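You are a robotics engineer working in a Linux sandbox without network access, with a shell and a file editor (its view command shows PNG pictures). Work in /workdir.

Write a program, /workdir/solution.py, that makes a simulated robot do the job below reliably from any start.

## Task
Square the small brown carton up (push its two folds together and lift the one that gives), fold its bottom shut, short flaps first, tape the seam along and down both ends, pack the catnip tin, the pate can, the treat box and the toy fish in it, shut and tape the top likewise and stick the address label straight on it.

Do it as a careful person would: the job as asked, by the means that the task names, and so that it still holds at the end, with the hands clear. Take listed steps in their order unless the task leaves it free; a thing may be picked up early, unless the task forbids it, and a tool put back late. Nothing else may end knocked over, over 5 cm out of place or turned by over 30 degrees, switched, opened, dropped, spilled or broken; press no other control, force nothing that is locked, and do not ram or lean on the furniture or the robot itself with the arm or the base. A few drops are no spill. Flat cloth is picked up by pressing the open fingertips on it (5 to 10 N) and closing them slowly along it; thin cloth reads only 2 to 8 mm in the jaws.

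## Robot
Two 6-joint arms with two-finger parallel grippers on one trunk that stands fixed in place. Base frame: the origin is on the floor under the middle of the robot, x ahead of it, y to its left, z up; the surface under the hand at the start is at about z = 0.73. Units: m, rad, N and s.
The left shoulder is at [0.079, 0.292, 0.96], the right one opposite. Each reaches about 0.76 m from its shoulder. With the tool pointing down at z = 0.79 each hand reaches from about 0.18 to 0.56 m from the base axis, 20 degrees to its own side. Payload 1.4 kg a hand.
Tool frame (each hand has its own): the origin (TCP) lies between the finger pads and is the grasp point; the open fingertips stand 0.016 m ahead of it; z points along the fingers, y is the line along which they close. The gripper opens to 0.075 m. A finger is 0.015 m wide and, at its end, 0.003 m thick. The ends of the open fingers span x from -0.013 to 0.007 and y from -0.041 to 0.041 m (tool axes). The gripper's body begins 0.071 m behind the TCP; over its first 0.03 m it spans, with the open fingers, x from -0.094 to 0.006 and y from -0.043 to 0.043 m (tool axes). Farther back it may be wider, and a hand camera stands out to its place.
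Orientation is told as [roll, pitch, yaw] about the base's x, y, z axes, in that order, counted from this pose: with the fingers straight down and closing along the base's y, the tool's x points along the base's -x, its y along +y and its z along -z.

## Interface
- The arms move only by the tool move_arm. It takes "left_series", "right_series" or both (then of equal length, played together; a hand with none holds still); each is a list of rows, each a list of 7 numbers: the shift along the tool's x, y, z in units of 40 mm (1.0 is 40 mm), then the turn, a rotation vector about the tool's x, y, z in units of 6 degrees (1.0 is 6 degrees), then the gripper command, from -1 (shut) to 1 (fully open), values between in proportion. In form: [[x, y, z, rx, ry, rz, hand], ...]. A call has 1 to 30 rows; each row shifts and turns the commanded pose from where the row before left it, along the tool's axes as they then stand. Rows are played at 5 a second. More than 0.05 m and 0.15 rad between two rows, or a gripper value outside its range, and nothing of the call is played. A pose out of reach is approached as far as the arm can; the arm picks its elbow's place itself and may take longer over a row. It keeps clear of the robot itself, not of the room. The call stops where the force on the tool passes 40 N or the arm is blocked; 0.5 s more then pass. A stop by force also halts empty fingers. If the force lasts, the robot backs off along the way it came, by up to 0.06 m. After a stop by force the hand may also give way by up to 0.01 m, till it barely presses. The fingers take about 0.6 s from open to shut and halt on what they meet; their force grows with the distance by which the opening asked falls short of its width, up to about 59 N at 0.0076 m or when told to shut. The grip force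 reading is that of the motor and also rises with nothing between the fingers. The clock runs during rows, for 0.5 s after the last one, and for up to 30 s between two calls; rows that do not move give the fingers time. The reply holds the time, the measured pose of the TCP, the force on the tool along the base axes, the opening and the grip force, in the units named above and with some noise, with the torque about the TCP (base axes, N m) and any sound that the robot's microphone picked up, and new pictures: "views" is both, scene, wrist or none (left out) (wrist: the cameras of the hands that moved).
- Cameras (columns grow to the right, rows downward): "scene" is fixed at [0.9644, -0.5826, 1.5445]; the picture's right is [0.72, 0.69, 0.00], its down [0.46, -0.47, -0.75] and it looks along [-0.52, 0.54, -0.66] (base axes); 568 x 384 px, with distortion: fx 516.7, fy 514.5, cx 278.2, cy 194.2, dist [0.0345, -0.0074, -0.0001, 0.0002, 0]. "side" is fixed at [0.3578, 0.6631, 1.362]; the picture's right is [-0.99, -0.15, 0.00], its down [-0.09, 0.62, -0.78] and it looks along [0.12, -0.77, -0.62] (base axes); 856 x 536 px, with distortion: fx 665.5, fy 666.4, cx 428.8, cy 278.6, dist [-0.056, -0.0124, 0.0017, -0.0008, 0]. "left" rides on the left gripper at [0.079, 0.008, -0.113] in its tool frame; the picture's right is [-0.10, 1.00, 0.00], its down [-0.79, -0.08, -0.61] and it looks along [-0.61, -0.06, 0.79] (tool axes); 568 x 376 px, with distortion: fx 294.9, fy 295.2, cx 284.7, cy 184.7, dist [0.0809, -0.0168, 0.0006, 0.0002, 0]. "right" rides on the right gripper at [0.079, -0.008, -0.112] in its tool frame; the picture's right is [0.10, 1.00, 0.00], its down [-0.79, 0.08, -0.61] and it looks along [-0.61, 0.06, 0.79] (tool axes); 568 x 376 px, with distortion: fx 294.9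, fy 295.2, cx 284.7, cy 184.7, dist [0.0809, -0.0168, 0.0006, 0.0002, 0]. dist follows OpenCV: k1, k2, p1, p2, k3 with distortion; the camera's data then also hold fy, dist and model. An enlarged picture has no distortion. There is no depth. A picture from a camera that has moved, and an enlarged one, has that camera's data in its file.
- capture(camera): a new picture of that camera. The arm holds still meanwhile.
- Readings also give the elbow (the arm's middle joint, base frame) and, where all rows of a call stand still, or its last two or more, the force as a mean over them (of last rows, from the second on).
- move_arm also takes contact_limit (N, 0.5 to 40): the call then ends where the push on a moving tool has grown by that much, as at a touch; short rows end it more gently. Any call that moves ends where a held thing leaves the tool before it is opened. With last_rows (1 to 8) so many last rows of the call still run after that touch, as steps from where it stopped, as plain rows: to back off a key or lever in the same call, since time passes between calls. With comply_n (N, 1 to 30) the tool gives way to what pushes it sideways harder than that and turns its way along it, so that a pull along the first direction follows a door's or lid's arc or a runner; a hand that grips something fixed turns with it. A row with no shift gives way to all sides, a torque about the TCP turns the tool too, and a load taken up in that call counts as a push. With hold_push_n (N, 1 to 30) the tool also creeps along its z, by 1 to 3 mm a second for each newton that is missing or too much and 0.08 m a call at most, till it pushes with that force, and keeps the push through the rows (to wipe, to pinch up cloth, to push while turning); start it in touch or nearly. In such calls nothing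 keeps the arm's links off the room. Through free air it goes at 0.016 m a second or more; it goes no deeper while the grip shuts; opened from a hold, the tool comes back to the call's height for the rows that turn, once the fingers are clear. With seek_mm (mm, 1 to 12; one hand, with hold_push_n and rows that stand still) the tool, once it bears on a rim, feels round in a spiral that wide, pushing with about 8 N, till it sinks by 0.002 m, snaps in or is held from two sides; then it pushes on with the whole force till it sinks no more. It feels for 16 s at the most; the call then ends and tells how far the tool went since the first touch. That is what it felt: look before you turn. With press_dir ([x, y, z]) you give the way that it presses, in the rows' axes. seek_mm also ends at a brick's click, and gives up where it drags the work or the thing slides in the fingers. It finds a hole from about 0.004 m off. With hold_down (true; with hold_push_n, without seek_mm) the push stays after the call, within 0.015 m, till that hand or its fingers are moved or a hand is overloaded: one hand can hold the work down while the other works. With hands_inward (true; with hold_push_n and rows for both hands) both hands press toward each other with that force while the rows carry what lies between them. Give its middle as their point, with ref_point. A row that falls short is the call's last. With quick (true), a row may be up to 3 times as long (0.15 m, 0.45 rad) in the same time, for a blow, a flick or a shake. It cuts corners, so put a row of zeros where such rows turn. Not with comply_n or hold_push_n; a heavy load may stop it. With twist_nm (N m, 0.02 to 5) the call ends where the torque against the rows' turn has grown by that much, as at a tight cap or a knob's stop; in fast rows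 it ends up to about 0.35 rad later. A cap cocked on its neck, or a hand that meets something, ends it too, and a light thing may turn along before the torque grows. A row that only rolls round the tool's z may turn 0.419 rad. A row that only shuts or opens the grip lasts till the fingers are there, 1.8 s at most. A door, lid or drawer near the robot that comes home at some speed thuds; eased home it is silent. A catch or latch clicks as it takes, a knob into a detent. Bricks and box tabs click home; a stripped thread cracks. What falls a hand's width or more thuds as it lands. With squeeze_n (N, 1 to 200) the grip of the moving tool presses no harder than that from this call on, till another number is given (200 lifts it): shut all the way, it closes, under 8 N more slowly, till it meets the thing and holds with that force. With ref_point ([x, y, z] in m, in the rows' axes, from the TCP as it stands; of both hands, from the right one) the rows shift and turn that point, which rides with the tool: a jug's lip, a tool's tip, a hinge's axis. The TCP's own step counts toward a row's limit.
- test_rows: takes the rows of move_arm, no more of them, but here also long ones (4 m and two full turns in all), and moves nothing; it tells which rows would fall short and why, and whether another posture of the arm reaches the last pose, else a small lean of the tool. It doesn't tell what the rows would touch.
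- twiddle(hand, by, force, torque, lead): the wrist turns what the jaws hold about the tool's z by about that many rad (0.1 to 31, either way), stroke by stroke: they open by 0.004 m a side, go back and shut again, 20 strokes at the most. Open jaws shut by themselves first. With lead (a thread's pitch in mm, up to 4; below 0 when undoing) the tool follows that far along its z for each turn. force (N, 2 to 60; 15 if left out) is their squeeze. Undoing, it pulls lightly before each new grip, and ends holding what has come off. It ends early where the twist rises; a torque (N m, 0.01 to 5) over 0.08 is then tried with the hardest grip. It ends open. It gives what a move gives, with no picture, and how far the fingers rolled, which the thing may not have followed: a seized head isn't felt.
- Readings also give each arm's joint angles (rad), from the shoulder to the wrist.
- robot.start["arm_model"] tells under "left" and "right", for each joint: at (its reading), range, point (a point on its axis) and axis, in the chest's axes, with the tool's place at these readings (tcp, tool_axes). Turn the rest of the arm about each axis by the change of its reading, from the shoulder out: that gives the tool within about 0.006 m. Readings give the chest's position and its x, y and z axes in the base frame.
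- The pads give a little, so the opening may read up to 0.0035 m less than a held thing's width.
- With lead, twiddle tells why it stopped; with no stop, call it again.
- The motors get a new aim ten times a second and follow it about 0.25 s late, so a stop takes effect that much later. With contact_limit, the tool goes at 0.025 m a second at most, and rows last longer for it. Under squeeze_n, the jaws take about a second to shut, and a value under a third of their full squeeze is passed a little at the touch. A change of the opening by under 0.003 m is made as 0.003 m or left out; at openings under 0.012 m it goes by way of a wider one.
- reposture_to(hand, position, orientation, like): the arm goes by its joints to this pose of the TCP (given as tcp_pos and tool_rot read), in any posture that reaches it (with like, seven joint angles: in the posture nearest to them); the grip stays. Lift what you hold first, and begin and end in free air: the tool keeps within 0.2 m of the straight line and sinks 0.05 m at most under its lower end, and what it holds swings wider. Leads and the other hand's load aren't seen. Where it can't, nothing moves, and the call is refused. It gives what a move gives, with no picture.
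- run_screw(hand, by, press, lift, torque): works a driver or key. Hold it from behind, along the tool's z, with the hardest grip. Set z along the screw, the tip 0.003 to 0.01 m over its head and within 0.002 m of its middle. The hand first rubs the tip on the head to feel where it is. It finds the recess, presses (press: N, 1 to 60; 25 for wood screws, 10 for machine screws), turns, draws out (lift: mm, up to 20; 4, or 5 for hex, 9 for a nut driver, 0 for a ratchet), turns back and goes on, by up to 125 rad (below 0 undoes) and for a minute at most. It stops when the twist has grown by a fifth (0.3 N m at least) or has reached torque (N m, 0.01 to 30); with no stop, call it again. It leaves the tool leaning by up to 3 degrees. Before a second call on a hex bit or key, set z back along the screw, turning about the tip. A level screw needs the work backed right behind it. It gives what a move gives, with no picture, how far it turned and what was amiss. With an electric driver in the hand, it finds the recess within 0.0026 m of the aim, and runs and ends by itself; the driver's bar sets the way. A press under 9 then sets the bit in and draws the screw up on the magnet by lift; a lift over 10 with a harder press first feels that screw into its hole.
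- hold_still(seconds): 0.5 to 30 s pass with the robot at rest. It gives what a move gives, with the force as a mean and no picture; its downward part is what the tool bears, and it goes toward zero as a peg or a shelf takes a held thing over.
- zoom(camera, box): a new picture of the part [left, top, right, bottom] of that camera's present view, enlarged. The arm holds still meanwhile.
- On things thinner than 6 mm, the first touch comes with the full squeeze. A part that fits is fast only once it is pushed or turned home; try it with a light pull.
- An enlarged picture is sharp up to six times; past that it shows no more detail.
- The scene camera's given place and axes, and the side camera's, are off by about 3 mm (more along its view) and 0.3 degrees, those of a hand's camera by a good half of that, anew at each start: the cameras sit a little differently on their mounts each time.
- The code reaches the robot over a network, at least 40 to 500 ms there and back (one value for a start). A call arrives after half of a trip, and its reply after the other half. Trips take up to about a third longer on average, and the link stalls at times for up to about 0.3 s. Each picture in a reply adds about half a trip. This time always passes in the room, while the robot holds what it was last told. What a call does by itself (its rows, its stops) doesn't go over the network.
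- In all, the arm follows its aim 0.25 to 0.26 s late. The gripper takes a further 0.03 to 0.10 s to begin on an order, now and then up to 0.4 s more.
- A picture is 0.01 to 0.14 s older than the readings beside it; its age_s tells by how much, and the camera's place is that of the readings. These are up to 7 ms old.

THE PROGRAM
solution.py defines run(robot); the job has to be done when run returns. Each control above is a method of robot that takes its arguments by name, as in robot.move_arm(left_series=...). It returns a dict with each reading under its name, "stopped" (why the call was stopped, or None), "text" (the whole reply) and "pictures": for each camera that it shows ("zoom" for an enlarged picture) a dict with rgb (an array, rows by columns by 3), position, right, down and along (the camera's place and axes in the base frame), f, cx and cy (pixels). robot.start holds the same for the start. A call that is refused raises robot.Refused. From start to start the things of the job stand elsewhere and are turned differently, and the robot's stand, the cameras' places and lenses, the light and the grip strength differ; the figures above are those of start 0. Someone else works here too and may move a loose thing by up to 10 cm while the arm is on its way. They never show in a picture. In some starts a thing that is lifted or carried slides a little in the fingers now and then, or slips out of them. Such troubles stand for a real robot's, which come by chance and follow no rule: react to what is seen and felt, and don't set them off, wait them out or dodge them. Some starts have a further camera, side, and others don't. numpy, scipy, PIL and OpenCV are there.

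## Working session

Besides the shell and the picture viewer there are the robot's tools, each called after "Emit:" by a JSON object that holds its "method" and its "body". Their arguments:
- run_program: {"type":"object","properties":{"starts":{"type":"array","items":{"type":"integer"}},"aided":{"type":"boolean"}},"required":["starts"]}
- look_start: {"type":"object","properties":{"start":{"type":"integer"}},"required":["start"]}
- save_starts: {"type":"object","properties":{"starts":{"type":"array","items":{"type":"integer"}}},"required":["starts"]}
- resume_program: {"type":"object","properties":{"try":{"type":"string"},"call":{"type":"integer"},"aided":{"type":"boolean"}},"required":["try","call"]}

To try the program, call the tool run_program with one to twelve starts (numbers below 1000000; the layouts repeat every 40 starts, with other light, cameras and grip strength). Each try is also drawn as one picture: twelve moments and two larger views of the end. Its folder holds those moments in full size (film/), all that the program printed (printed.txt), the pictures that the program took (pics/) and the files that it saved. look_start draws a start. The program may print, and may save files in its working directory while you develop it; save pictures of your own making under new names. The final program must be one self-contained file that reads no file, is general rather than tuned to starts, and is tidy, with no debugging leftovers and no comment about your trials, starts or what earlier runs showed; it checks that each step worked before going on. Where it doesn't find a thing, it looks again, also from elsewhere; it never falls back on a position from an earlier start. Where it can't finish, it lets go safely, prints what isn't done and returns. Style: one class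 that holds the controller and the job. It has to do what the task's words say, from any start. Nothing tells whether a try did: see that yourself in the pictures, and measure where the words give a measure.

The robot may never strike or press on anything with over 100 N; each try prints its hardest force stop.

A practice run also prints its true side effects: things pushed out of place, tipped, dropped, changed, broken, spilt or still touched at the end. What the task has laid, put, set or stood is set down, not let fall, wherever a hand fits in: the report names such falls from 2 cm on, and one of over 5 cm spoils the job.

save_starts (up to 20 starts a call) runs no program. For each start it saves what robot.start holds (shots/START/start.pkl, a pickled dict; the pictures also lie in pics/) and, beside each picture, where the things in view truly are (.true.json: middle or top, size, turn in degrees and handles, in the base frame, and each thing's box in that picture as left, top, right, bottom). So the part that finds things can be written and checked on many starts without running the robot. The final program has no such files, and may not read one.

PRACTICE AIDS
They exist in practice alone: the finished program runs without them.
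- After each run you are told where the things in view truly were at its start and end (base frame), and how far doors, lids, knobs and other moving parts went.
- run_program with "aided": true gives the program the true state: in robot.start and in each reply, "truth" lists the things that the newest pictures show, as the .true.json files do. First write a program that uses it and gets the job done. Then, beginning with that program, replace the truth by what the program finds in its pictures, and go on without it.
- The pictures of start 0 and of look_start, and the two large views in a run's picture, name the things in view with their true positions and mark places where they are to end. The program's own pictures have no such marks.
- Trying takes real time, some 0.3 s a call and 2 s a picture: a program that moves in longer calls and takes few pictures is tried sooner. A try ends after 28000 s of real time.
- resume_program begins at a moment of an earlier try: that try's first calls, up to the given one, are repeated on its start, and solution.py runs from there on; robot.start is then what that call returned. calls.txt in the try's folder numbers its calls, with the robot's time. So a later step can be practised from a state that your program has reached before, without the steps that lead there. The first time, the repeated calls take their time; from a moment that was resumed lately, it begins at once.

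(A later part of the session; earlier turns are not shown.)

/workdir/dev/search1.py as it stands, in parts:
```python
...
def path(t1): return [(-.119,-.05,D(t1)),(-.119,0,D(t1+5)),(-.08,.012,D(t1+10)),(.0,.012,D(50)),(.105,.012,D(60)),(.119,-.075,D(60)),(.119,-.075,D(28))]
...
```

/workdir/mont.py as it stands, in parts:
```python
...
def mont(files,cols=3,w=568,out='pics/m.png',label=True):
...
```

```bash
cd /workdir && ls runs/072_start54/pics | grep png | tr '\n' ' '; echo; cat mont.py; python3 -c "
from PIL import Image
import glob
fs=[f'runs/072_start{s}/film.png' for s in (82,83,85,90,52,54,56,58,59,62,67,73)]
W=Image.new('RGB',(3*600,4*400))
for i,f in enumerate(fs):
    im=Image.open(f).crop((660,600,1260,1000))
    W.paste(im,((i%3)*600,(i//3)*400))
W.save('pics/m.png')
W=Image.new('RGB',(3*600,4*400))
for i,f in enumerate(fs):
    im=Image.open(f).crop((20,600,620,1000))
    W.paste(im,((i%3)*600,(i//3)*400))
W.save('pics/m2.png')
"
```

```text
000_left.png 000_right.png 000_scene.png 000_side.png 003_left.png 004_right.png 006_left.png 008_right.png 011_left.png 012_right.png 014_left.png 015_right.png 020_left.png 021_right.png 024_left.png 025_right.png 027_left.png 028_right.png 031_left.png 032_right.png 036_left.png 037_right.png 039_left.png 041_right.png 044_left.png 045_right.png 047_left.png 049_right.png 053_left.png 054_right.png 057_right.png 073_right.png 091_right.png 108_left.png 109_right.png 122_left.png 123_right.png 164_left.png 165_right.png 180_left.png 181_right.png 200_left.png 201_right.png 220_left.png 221_right.png 224_left.png 237_left.png 241_left.png 242_right.png 252_left.png 253_right.png 287_left.png 288_right.png 290_left.png 302_left.png 303_right.png 360_left.png 361_right.png 374_left.png 375_right.png 387_left.png 388_right.png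 397_left.png 398_right.png 412_left.png 413_right.png 427_left.png 428_right.png 430_right.png 439_left.png 455_left.png 456_right.png 460_right.png 472_right.png 474_left.png 475_right.png 477_right.png 484_left.png 498_left.png 499_right.png 501_right.png 508_left.png 522_left.png 523_right.png 525_right.png 530_left.png 547_left.png 548_right.png 558_left.png 559_right.png 586_left.png 587_right.png 604_left.png 605_right.png 616_left.png 617_right.png 644_left.png 645_right.png 649_left.png 659_left.png 660_right.png 714_left.png 715_right.png 718_left.png 731_left.png 734_left.png 735_right.png 738_right.png 747_left.png 760_left.png 761_right.png 767_left.png 768_right.png 
import sys,cv2,numpy as np
def mont(files,cols=3,w=568,out='pics/m.png',label=True):
    ims=[]
    for f in files:
        im=cv2.imread(f) if isinstance(f,str) else f
        h=int(im.shape[0]*w/im.shape[1]); im=cv2.resize(im,(w,h),interpolation=cv2.INTER_AREA if w<im.shape[1] else cv2.INTER_CUBIC)
        if label and isinstance(f,str): cv2.putText(im,f.split('/')[-1][:-4]+' '+f.split('/')[1].split('_')[-1],(3,12),0,0.45,(0,255,255),1)
        ims.append(im)
    H=max(i.shape[0] for i in ims)
    ims=[np.pad(i,((0,H-i.shape[0]),(0,0),(0,0))) for i in ims]
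    while len(ims)%cols: ims.append(np.zeros_like(ims[0]))
    cv2.imwrite(out,np.vstack([np.hstack(ims[i:i+cols]) for i in range(0,len(ims),cols)]))
if __name__=='__main__':
    mont(sys.argv[3:],int(sys.argv[1]),int(sys.argv[2]))
```

View /workdir/pics/m.png

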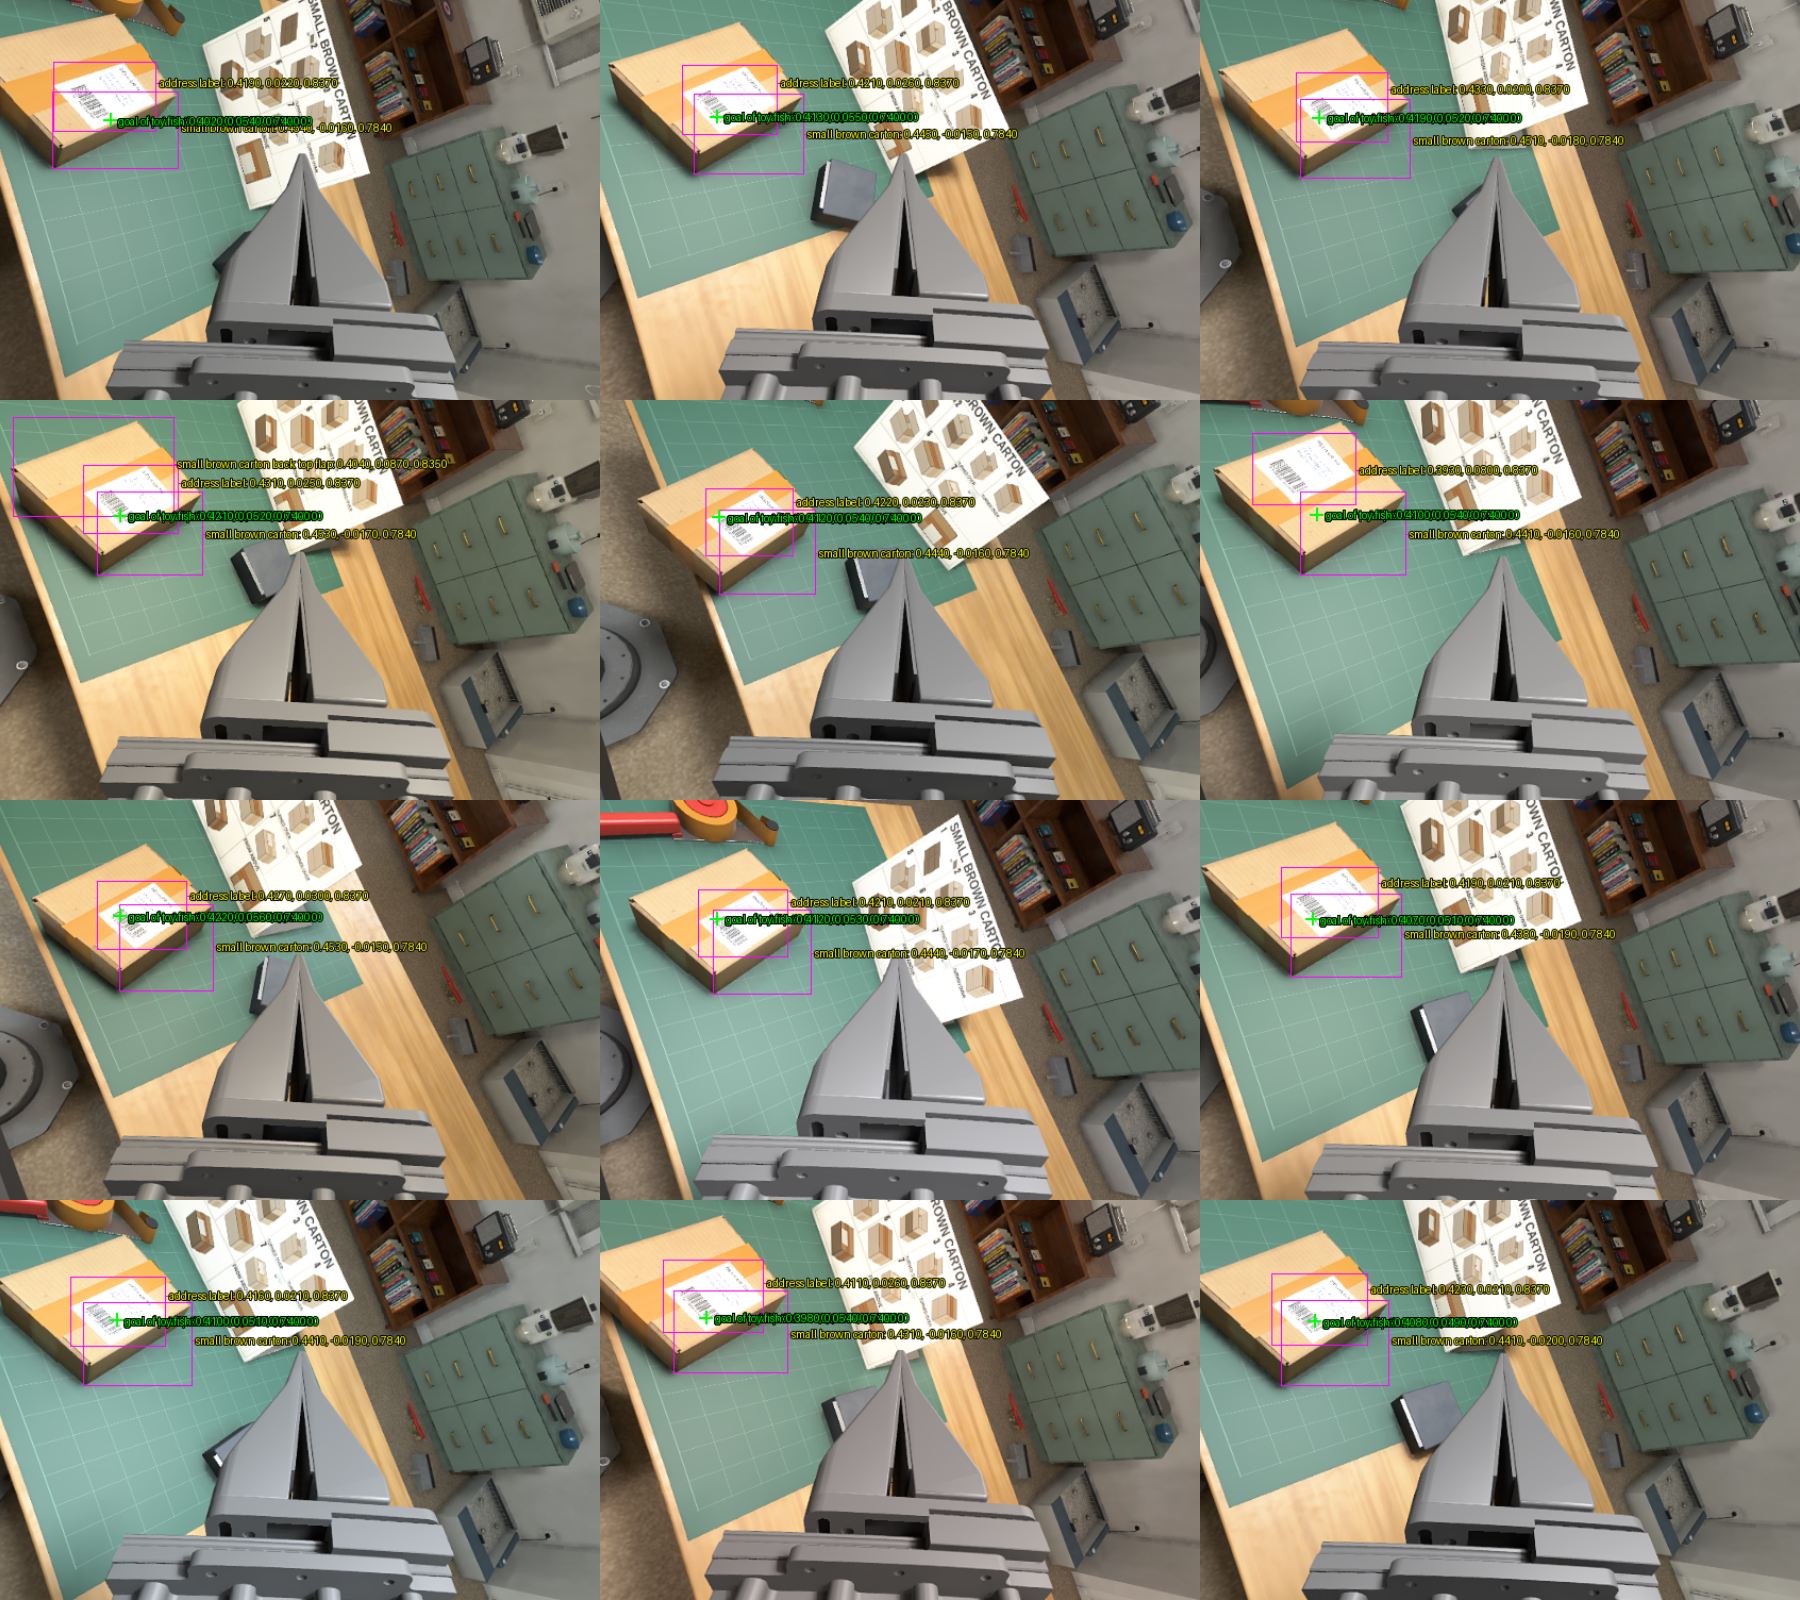

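View /workdir/pics/m2.png

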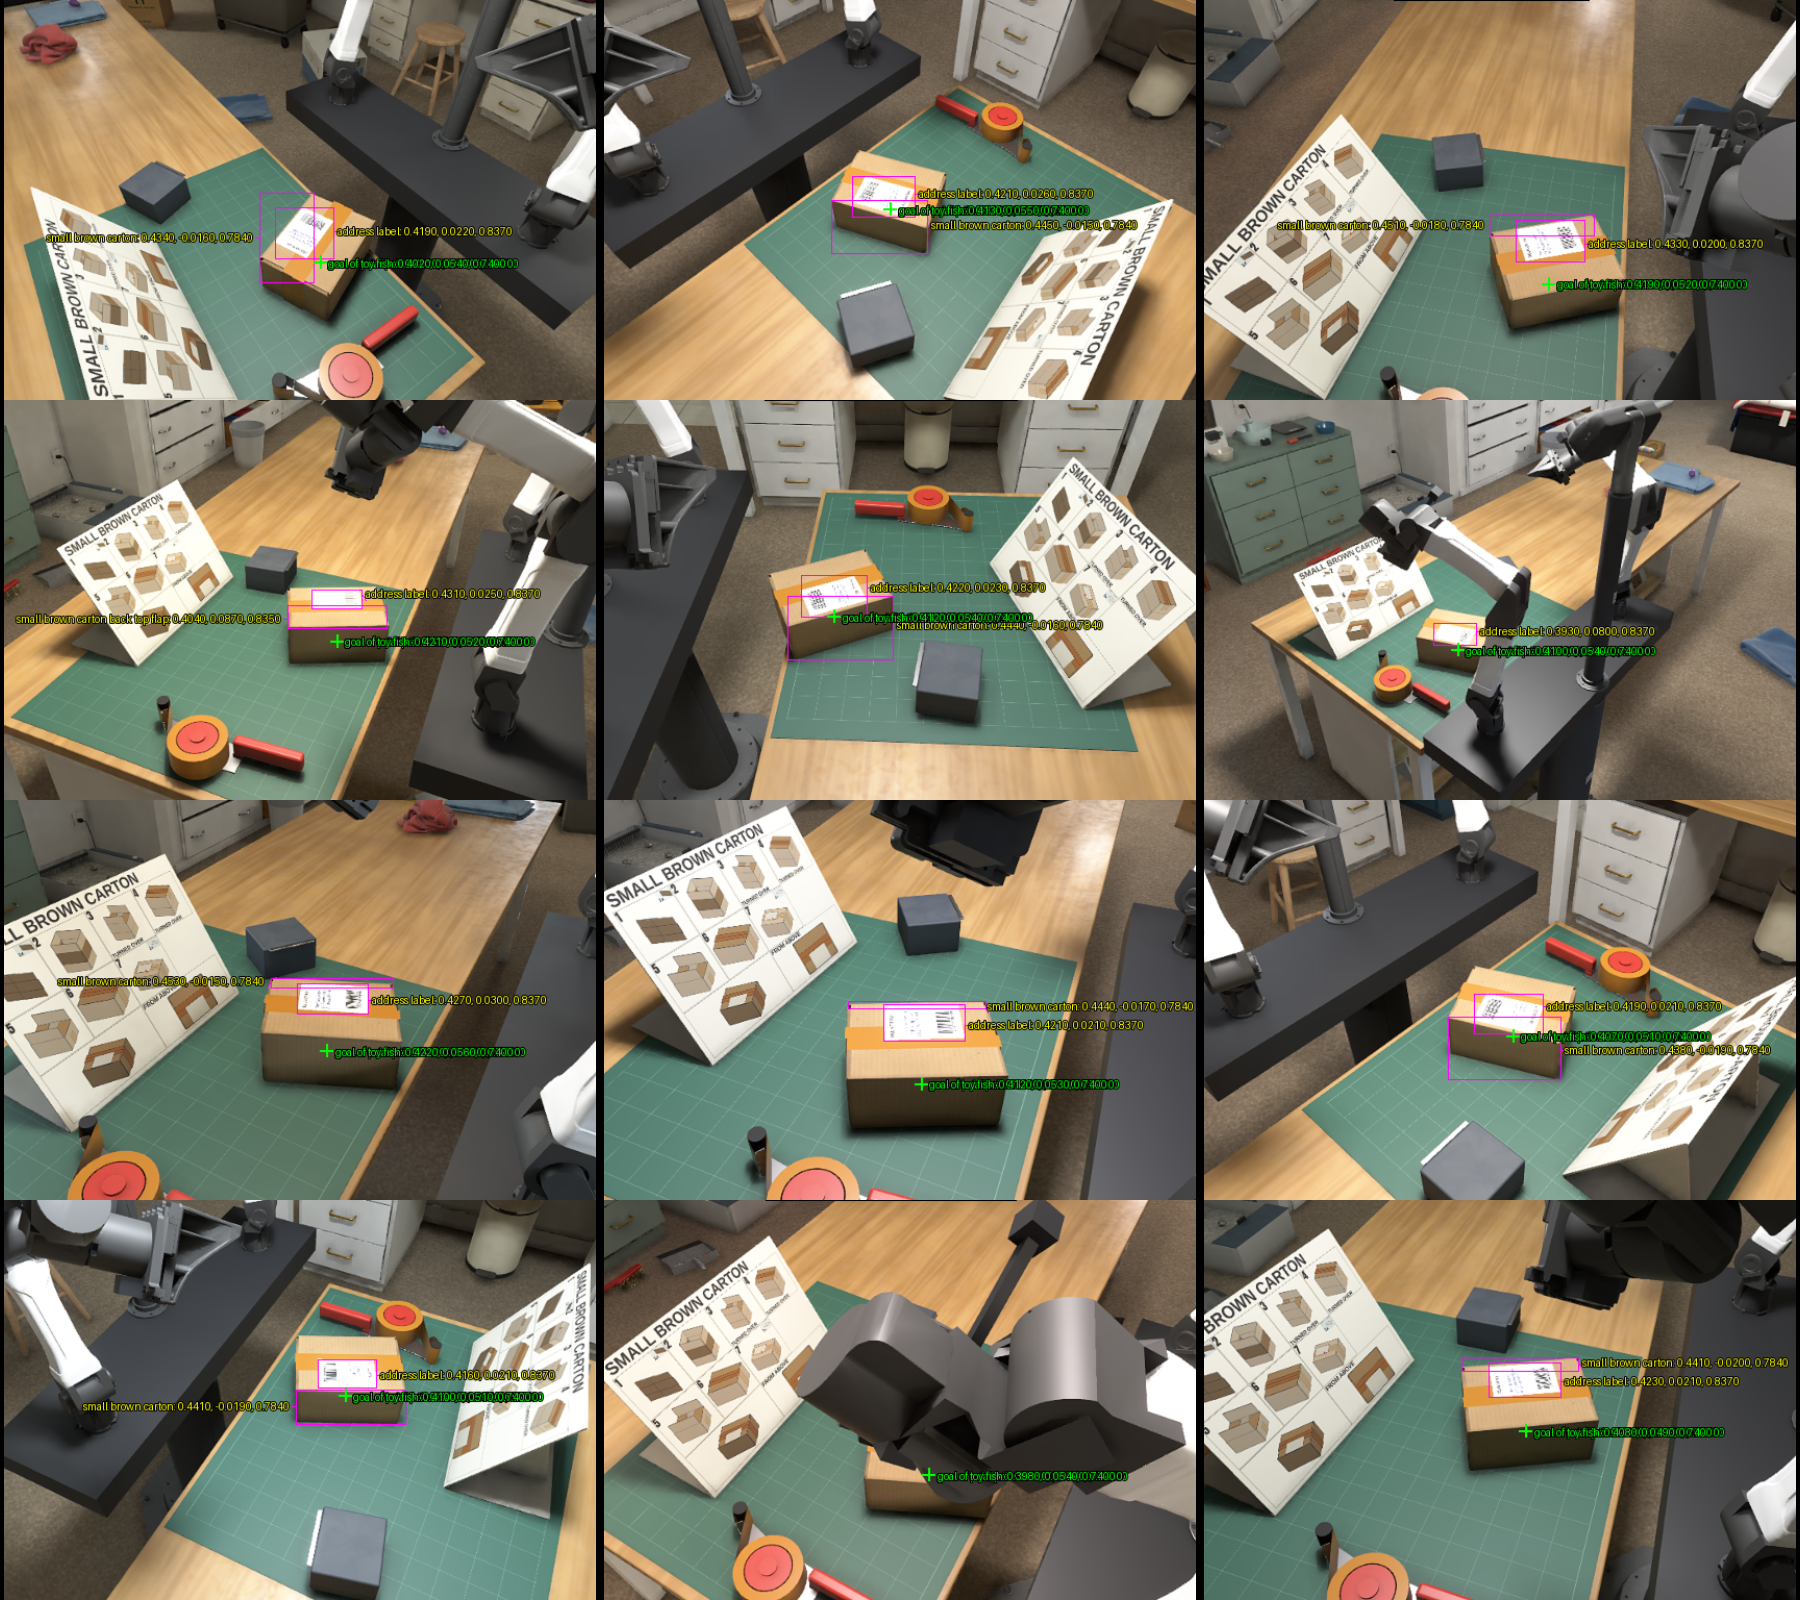

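```bash
cd /workdir; cat src/85_label*; cat src/90_job*
```

```text
    # ------------------------------------------------------------ the label

    def laying_plan(self, hand, skew, flip, least=-np.inf):
        """How easily a hand lays the label on a long flap; its pitch, the place, and how the other hand presses."""
        boxes, helper, styles = self.boxes(LABEL, *SIZE), OTHER[hand], {}
        seam = self.things[CARTON] @ SEAM
        places = [seam @ level(0, side * LABEL_ASIDE, 0, yaw) for side in (-1, 1) for yaw in (0, np.pi)]
        self.opening = {h: 0.0 for h in HANDS}

        def rate(floor, pitch, index):
            floor, laid = max(least, floor), places[index] @ label_grasp(skew, pitch, flip)
            drawn = shifted(laid, 0.015 * Z - LABEL_DRAW * places[index][:3, 0])
            ease = self.ease(hand, [*hovering(shifted(laid, 0.015 * Z)), drawn], boxes, least=floor)
            if ease <= floor:
                return ease
            arms = [self.balls(hand, self.posture(hand, T)) for T in (laid, shifted(laid, 0.018 * Z), drawn)]
            rating, styles[pitch, index] = self.best(
                lambda low, *p: self.ease(helper, dabs(places[index], LABEL_HOLDS[::2], *p)[::3], boxes, arms,
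                                          max(floor, low)),
                (0.3, 0.5, 0.7, 0.9), np.arange(0, 6.2, 0.3), (0, 0.8, -0.8, 1.6, -1.6), enough=0.7)
            return min(ease, rating)

        ease, (pitch, index) = self.best(rate, (0.45, 0.6), range(4), enough=0.55)
        return ease, pitch, inverse(self.things[CARTON]) @ places[index], styles.get((pitch, index))

    def take_label(self):
        """Pinch the end of the label that overhangs the feeder, and lift it off."""
        if not self.label_waits():
            self.find(FEEDER, self.things[FEEDER][:3, 3])
        label, boxes = self.things[LABEL], self.boxes(LABEL)

        def plan(pitch, skew, flip):
            T = shifted(label @ label_grasp(skew, pitch, flip), -0.003 * Z)
            return [shifted(T, -0.04 * heading(yaw_of(label) + skew)), T, shifted(T, 0.09 * Z)]

        def rate(least, pitch, skew, flip, hand):
            self.opening[hand] = 0.05
            ease = self.ease(hand, plan(pitch, skew, flip), boxes, least=least)
            return ease if ease <= least else min(ease, self.laying_plan(hand, skew, flip, least)[0])

        ease, (*picks, hand) = self.best(rate, (0.15, 0.3, 0.45, 0.6), (0, 0.3, -0.3, 0.6, -0.6, 0.9, -0.9), (1, -1),
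                                         (RIGHT, LEFT), enough=0.5)
        self.note("pick", "label", round(ease, 2), picks, hand)  #dev
        if ease < 0.45 and self.things[CARTON][1, 3] < 0.11:
            self.slide_carton(shifted(self.things[CARTON], (0.14 - self.things[CARTON][1, 3]) * Y))
            raise RuntimeError("the carton stands in the way of the label")
        require(ease > 0, "no arm can take the label")
        self.label_hold = hand, *picks[1:], *self.laying_plan(hand, *picks[1:])[1:]
        self.opening[hand] = 0.05
        before, on, above = plan(*picks)
        self.reach(hand, before, 0.003)
        self.move(0.03, **{hand: on})
        require(norm(self.lag(hand)) < 0.012, "the fingers do not get round the label")
        self.settle(hand, within=0.003, tries=2)
        self.snap("take", label[:3, 3], .25); self.err("take", hand)  #dev
        self.grip(**{hand: 0.0})
        self.carried[hand] = LABEL, label_grasp(picks[1], 0, picks[2])
        del self.solids[LABEL]
        self.move(0.05, **{hand: above})

    def lay_label(self):
        """Lay the label down from its far end, and hold it there while the finger is drawn from under it."""
        if not self.carried:
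            self.see_carton()
            self.take_label()
        self.see_carton()
        hand, skew, flip, pitch, place, style = self.label_hold
        helper, place = OTHER[hand], self.things[CARTON] @ place
        laid = place @ label_grasp(skew, pitch, flip)
        arc = [shifted(laid, 0.1 * place[:3, :3] @ vec(1 - np.cos(slope), 0, np.sin(slope)))
               for slope in np.linspace(pitch + 0.15, 0, 5)]
        self.note("pick", "lay", pitch, place[:3, 3], style)  #dev
        self.reach(hand, shifted(arc[0], 0.03 * Z), 0.0015)
        self.snap("hang", place[:3, 3], .3)  #dev
        self.move(0.04, **{hand: arc})
        self.snap("laid", place[:3, 3], .3); self.err("laid", hand)  #dev
        holding = dabs(place, LABEL_HOLDS, *style)
        self.reach(helper, shifted(holding[0], 0.03 * Z))
        self.move(0.05, **{helper: holding[:-1]})
        self.snap("held", place[:3, 3], .3); self.err("held", *HANDS)  #dev
        del self.carried[hand]
        self.opening[hand] = 0.014
        drawn = shifted(laid, 0.003 * Z - LABEL_DRAW * place[:3, 0])
        self.move(0.015, **{hand: [shifted(laid, 0.005 * Z), drawn, shifted(drawn, 0.012 * Z)]})
        self.snap("out", place[:3, 3], .3); self.err("out", hand)  #dev
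        self.move(0.06, **{helper: holding[-1]})
        self.things[LABEL], self.label_laid = place, True

    def smooth_label(self):
        """Press all of the label on."""
        place, boxes = self.things[LABEL], self.boxes(CARTON, LABEL, *SIZE)
        spots = list(itertools.product((-0.043, -0.015, 0.015, 0.043), (-0.022, 0.022)))
        self.opening = {h: 0.0 for h in HANDS}
        ease, (*style, hand) = self.best(
            lambda least, *p: self.ease(p[-1], dabs(place, spots, *p[:-1])[::3], boxes, least=least),
            (0.3, 0.5, 0.7), np.arange(0, 6.2, 0.4), (0,), HANDS, enough=0.7)
        require(ease > 0, "no arm can press the label on")
        way = dabs(place, spots, *style)
        self.reach(hand, shifted(way[0], 0.02 * Z))
        self.move(0.06, **{hand: way})
        self.label_pressed = True

    def stick_label(self):
        self.achieve(lambda: self.label_laid and (self.see_label() or not self.label_waits()), self.lay_label)
        self.achieve(lambda: self.label_pressed, self.smooth_label)
        require(self.see_label(), "the label has come off")
        askew = np.degrees(abs(wrap(yaw_of(self.things[LABEL]) - yaw_of(self.things[CARTON]), np.pi)))
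        require(askew < 8, f"the label is {askew:.0f} degrees askew")

    # ------------------------------------------------------------ the job

    def back_off(self, park=True):
        """Take the hands off what they press or pinch, set down what they carry and park them."""
        def retreat(hand):
            here, boxes = self.here(hand), self.boxes(*self.things)
            ends = [shifted(here @ pose(-back * Z), 0.02 * Z) for back in (0.045, 0.02, 0)]
            if hand in pushes and pushes[hand][0][2] < -0.99 * norm(pushes[hand][0]):
                ends.insert(0, shifted(here, 0.065 * Z))
            return [here] * 3 + [*self.best(lambda least, T: self.ease(hand, [T], boxes), ends, enough=0)[1]]

        working = [h for h in HANDS if h in self.push or CARTON in self.solids
                   and ball_gaps(self.balls(h), stacked(self.solids[CARTON])).min() < 0.004]
        pushes, self.push = self.push, {}
        if working:
            self.opening.update({h: max(self.opening[h], 0.03) for h in working})
            self.move(0.08, **{h: retreat(h) for h in working})
        self.park(*(h for h in HANDS if park and h not in self.carried))
        for hand, (name, _) in list(self.carried.items()):
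            if name != LABEL:
                self.put_down(hand, self.things[name])
        self.park(*HANDS * park)
        while self.mislaid:
            name = self.mislaid.pop()
            self.find(name, self.things[name][:3, 3])

    def achieve(self, done, act, tries=6, park=True):
        """Act until a check shows that a step is done."""
        complaint = "repeated tries had no effect"
        for _ in range(tries):
            if done():
                return
            for action in [act] + [lambda: self.back_off(park)] * 2:
                try:
                    action()
                except (RuntimeError, self.robot.Refused) as trouble:
                    complaint = str(trouble)
                    self.troubled(complaint)  #dev
        require(done(), complaint)

    def put_gun_back(self):
        self.lay_gun(self.gun_home)
        self.park(LEFT)

    def steps(self):
        return (("finding the things", self.survey),
                ("clearing the mat", self.clear_mat),
                ("squaring the carton up", self.square_up),
                ("standing it on end", self.stand_up),
                ("folding the bottom's short flaps", self.fold_short_flaps),
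                ("laying the tape gun ready", self.turn_gun),
                ("folding the bottom's long flaps", self.fold_long_flaps),
                ("taping the bottom", self.tape_end),
                ("turning the carton over", self.turn_over),
                ("packing the goods", self.pack),
                ("folding the top's short flaps", self.fold_short_flaps),
                ("folding the top's long flaps", self.fold_long_flaps),
                ("taping the top", self.tape_end),
                ("putting the tape gun back", self.put_gun_back),
                ("sticking the label on", self.stick_label))

    def do_job(self):
        """Take the steps in their order. If one cannot be done, let go, tidy up and say what is left."""
        for index, (_, step) in enumerate(self.steps()):
            try:
                step()
            except (RuntimeError, self.robot.Refused) as trouble:
                for tidy in [self.back_off] + [self.put_gun_back] * (self.gun_rest is not None):
                    with contextlib.suppress(RuntimeError, self.robot.Refused):
                        tidy()
                print(f"Stopped: {trouble}. Not done: {', '.join(name for name, _ in self.steps()[index:])}.")
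                return
        print("The carton is packed, taped and labelled.")


def run(robot):
    Packer(robot).do_job()
```

```bash
cd /workdir && P=runs/072_start54/pics; python3 mont.py 3 568 $P/522_left.png $P/547_left.png $P/548_right.png $P/734_left.png $P/738_right.png $P/747_left.png $P/760_left.png $P/767_left.png $P/768_right.png
```

```text
(no output)
```

View /workdir/pics/m.png

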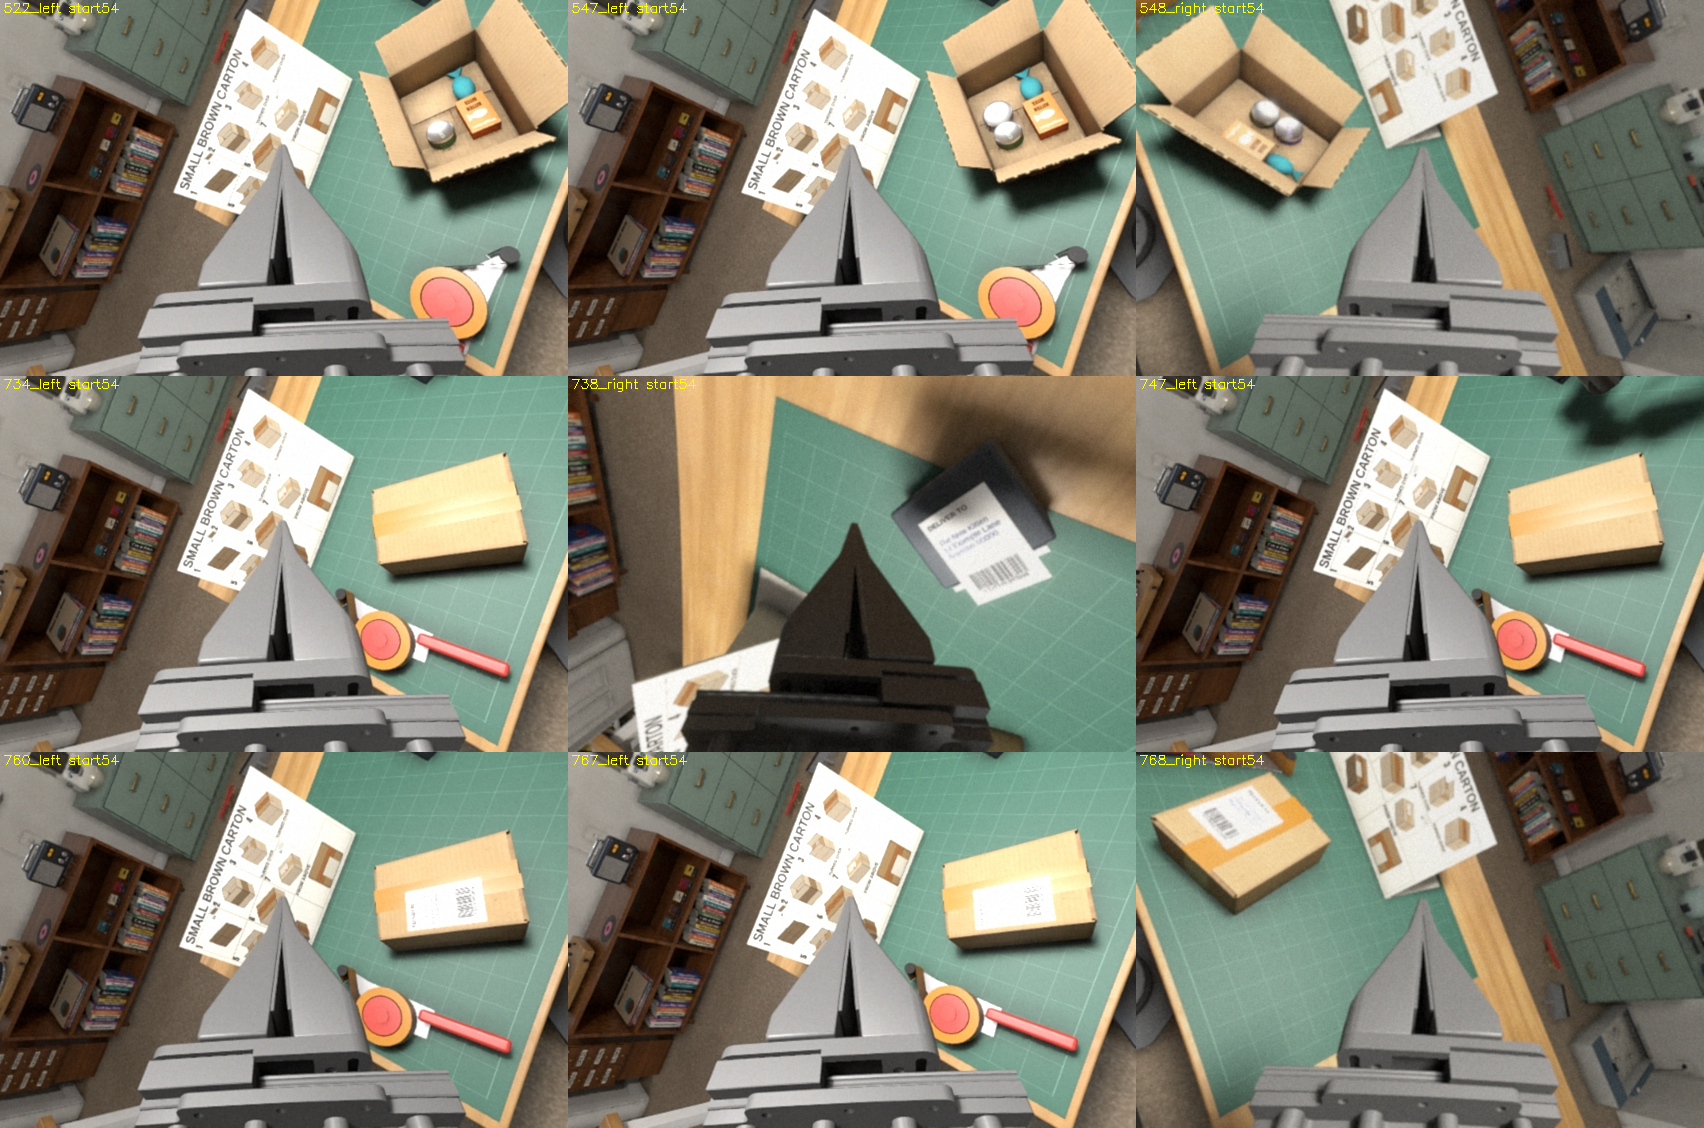

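```bash
cd /workdir && cat > w/v1.py <<'EOF'
import sys,glob,os,cv2,numpy as np
sys.path.insert(0,'.')
from mont import mont
run=sys.argv[1]
tiles=[]
for d in sorted(glob.glob(f'runs/{run}_start*')):
    fs=sorted(glob.glob(d+'/pics/*_left.png'))
    seq=''.join(os.path.basename(f)[4].upper() for f in sorted(glob.glob(d+'/pics/*.png')) if not os.path.basename(f).startswith('000'))
    print(d[-7:],seq.replace('LR','.'))
    last=None
    for f in fs:
        im=cv2.imread(f); h=cv2.cvtColor(im,cv2.COLOR_BGR2HSV)[20:200,340:568]
        m=(h[...,0]>84)&(h[...,0]<100)&(h[...,1]>130)&(h[...,2]>110)
        if m.sum()>120: last=f
    print(last)
    im=cv2.imread(last)[0:220,320:568].copy()
    cv2.putText(im,d.split('_')[-1]+' '+os.path.basename(last)[:3],(3,212),0,0.45,(0,255,255),1)
    tiles.append(im)
mont(tiles,4,400)
EOF
python3 w/v1.py 072; grep -h -v "move_arm$" runs/072_start58/calls.txt runs/072_start67/calls.txt | awk '{$1="";$2="";print}' | sort | uniq -c
```

```text
start52 .............RRRRRR......LL...L.......RL.RL.RL.RL......LLLLLLL..LL.RL..
runs/072_start52/pics/577_left.png
start54 .............RRR......LL...L.......RL.RR.RL.RL.RL......L..LL.RL..
runs/072_start54/pics/558_left.png
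start56 .............RRRR......LL...L........RL.RL.RL.RL......L..LL.RL..
runs/072_start56/pics/579_left.png
start58 .............RRR......LL...L.......RL.RL.RL.RL......L..LL.RL..
runs/072_start58/pics/555_left.png
start59 .............RRRRR......LL...L.......RL.RL.RR.RL.RL......L..LL.RL..
runs/072_start59/pics/546_left.png
start62 .............RRRRRR.......LL...L.......RL.RR.RR.RL.RL.RL......LLLL..LL.RL..
runs/072_start62/pics/624_left.png
start67 .............RRRR......LL...L.......RL.RL.RL.RL......L..LL.RL..
runs/072_start67/pics/551_left.png
start73 .............RRRR........LLL...L.......RL.RL.RL.RL......L..LL.RL..
runs/072_start73/pics/619_left.png
start82 .............RRR......LL...L........RL.RL.RL.RL......L..LL.RL..
runs/072_start82/pics/553_left.png
start83 .............RRRR.......LL...L.......RL.RL.RL.RL......L..LL.RL..
runs/072_start83/pics/568_left.png
start85 .............RRR......LL...L........RL.RL.RL.RL......L..LL.RL..
runs/072_start85/pics/545_left.png
start90 .............RRR.......LL...L.......RL..RL.RL.RL......L..LL.RL..
runs/072_start90/pics/572_left.png
     19   s hold_still
```

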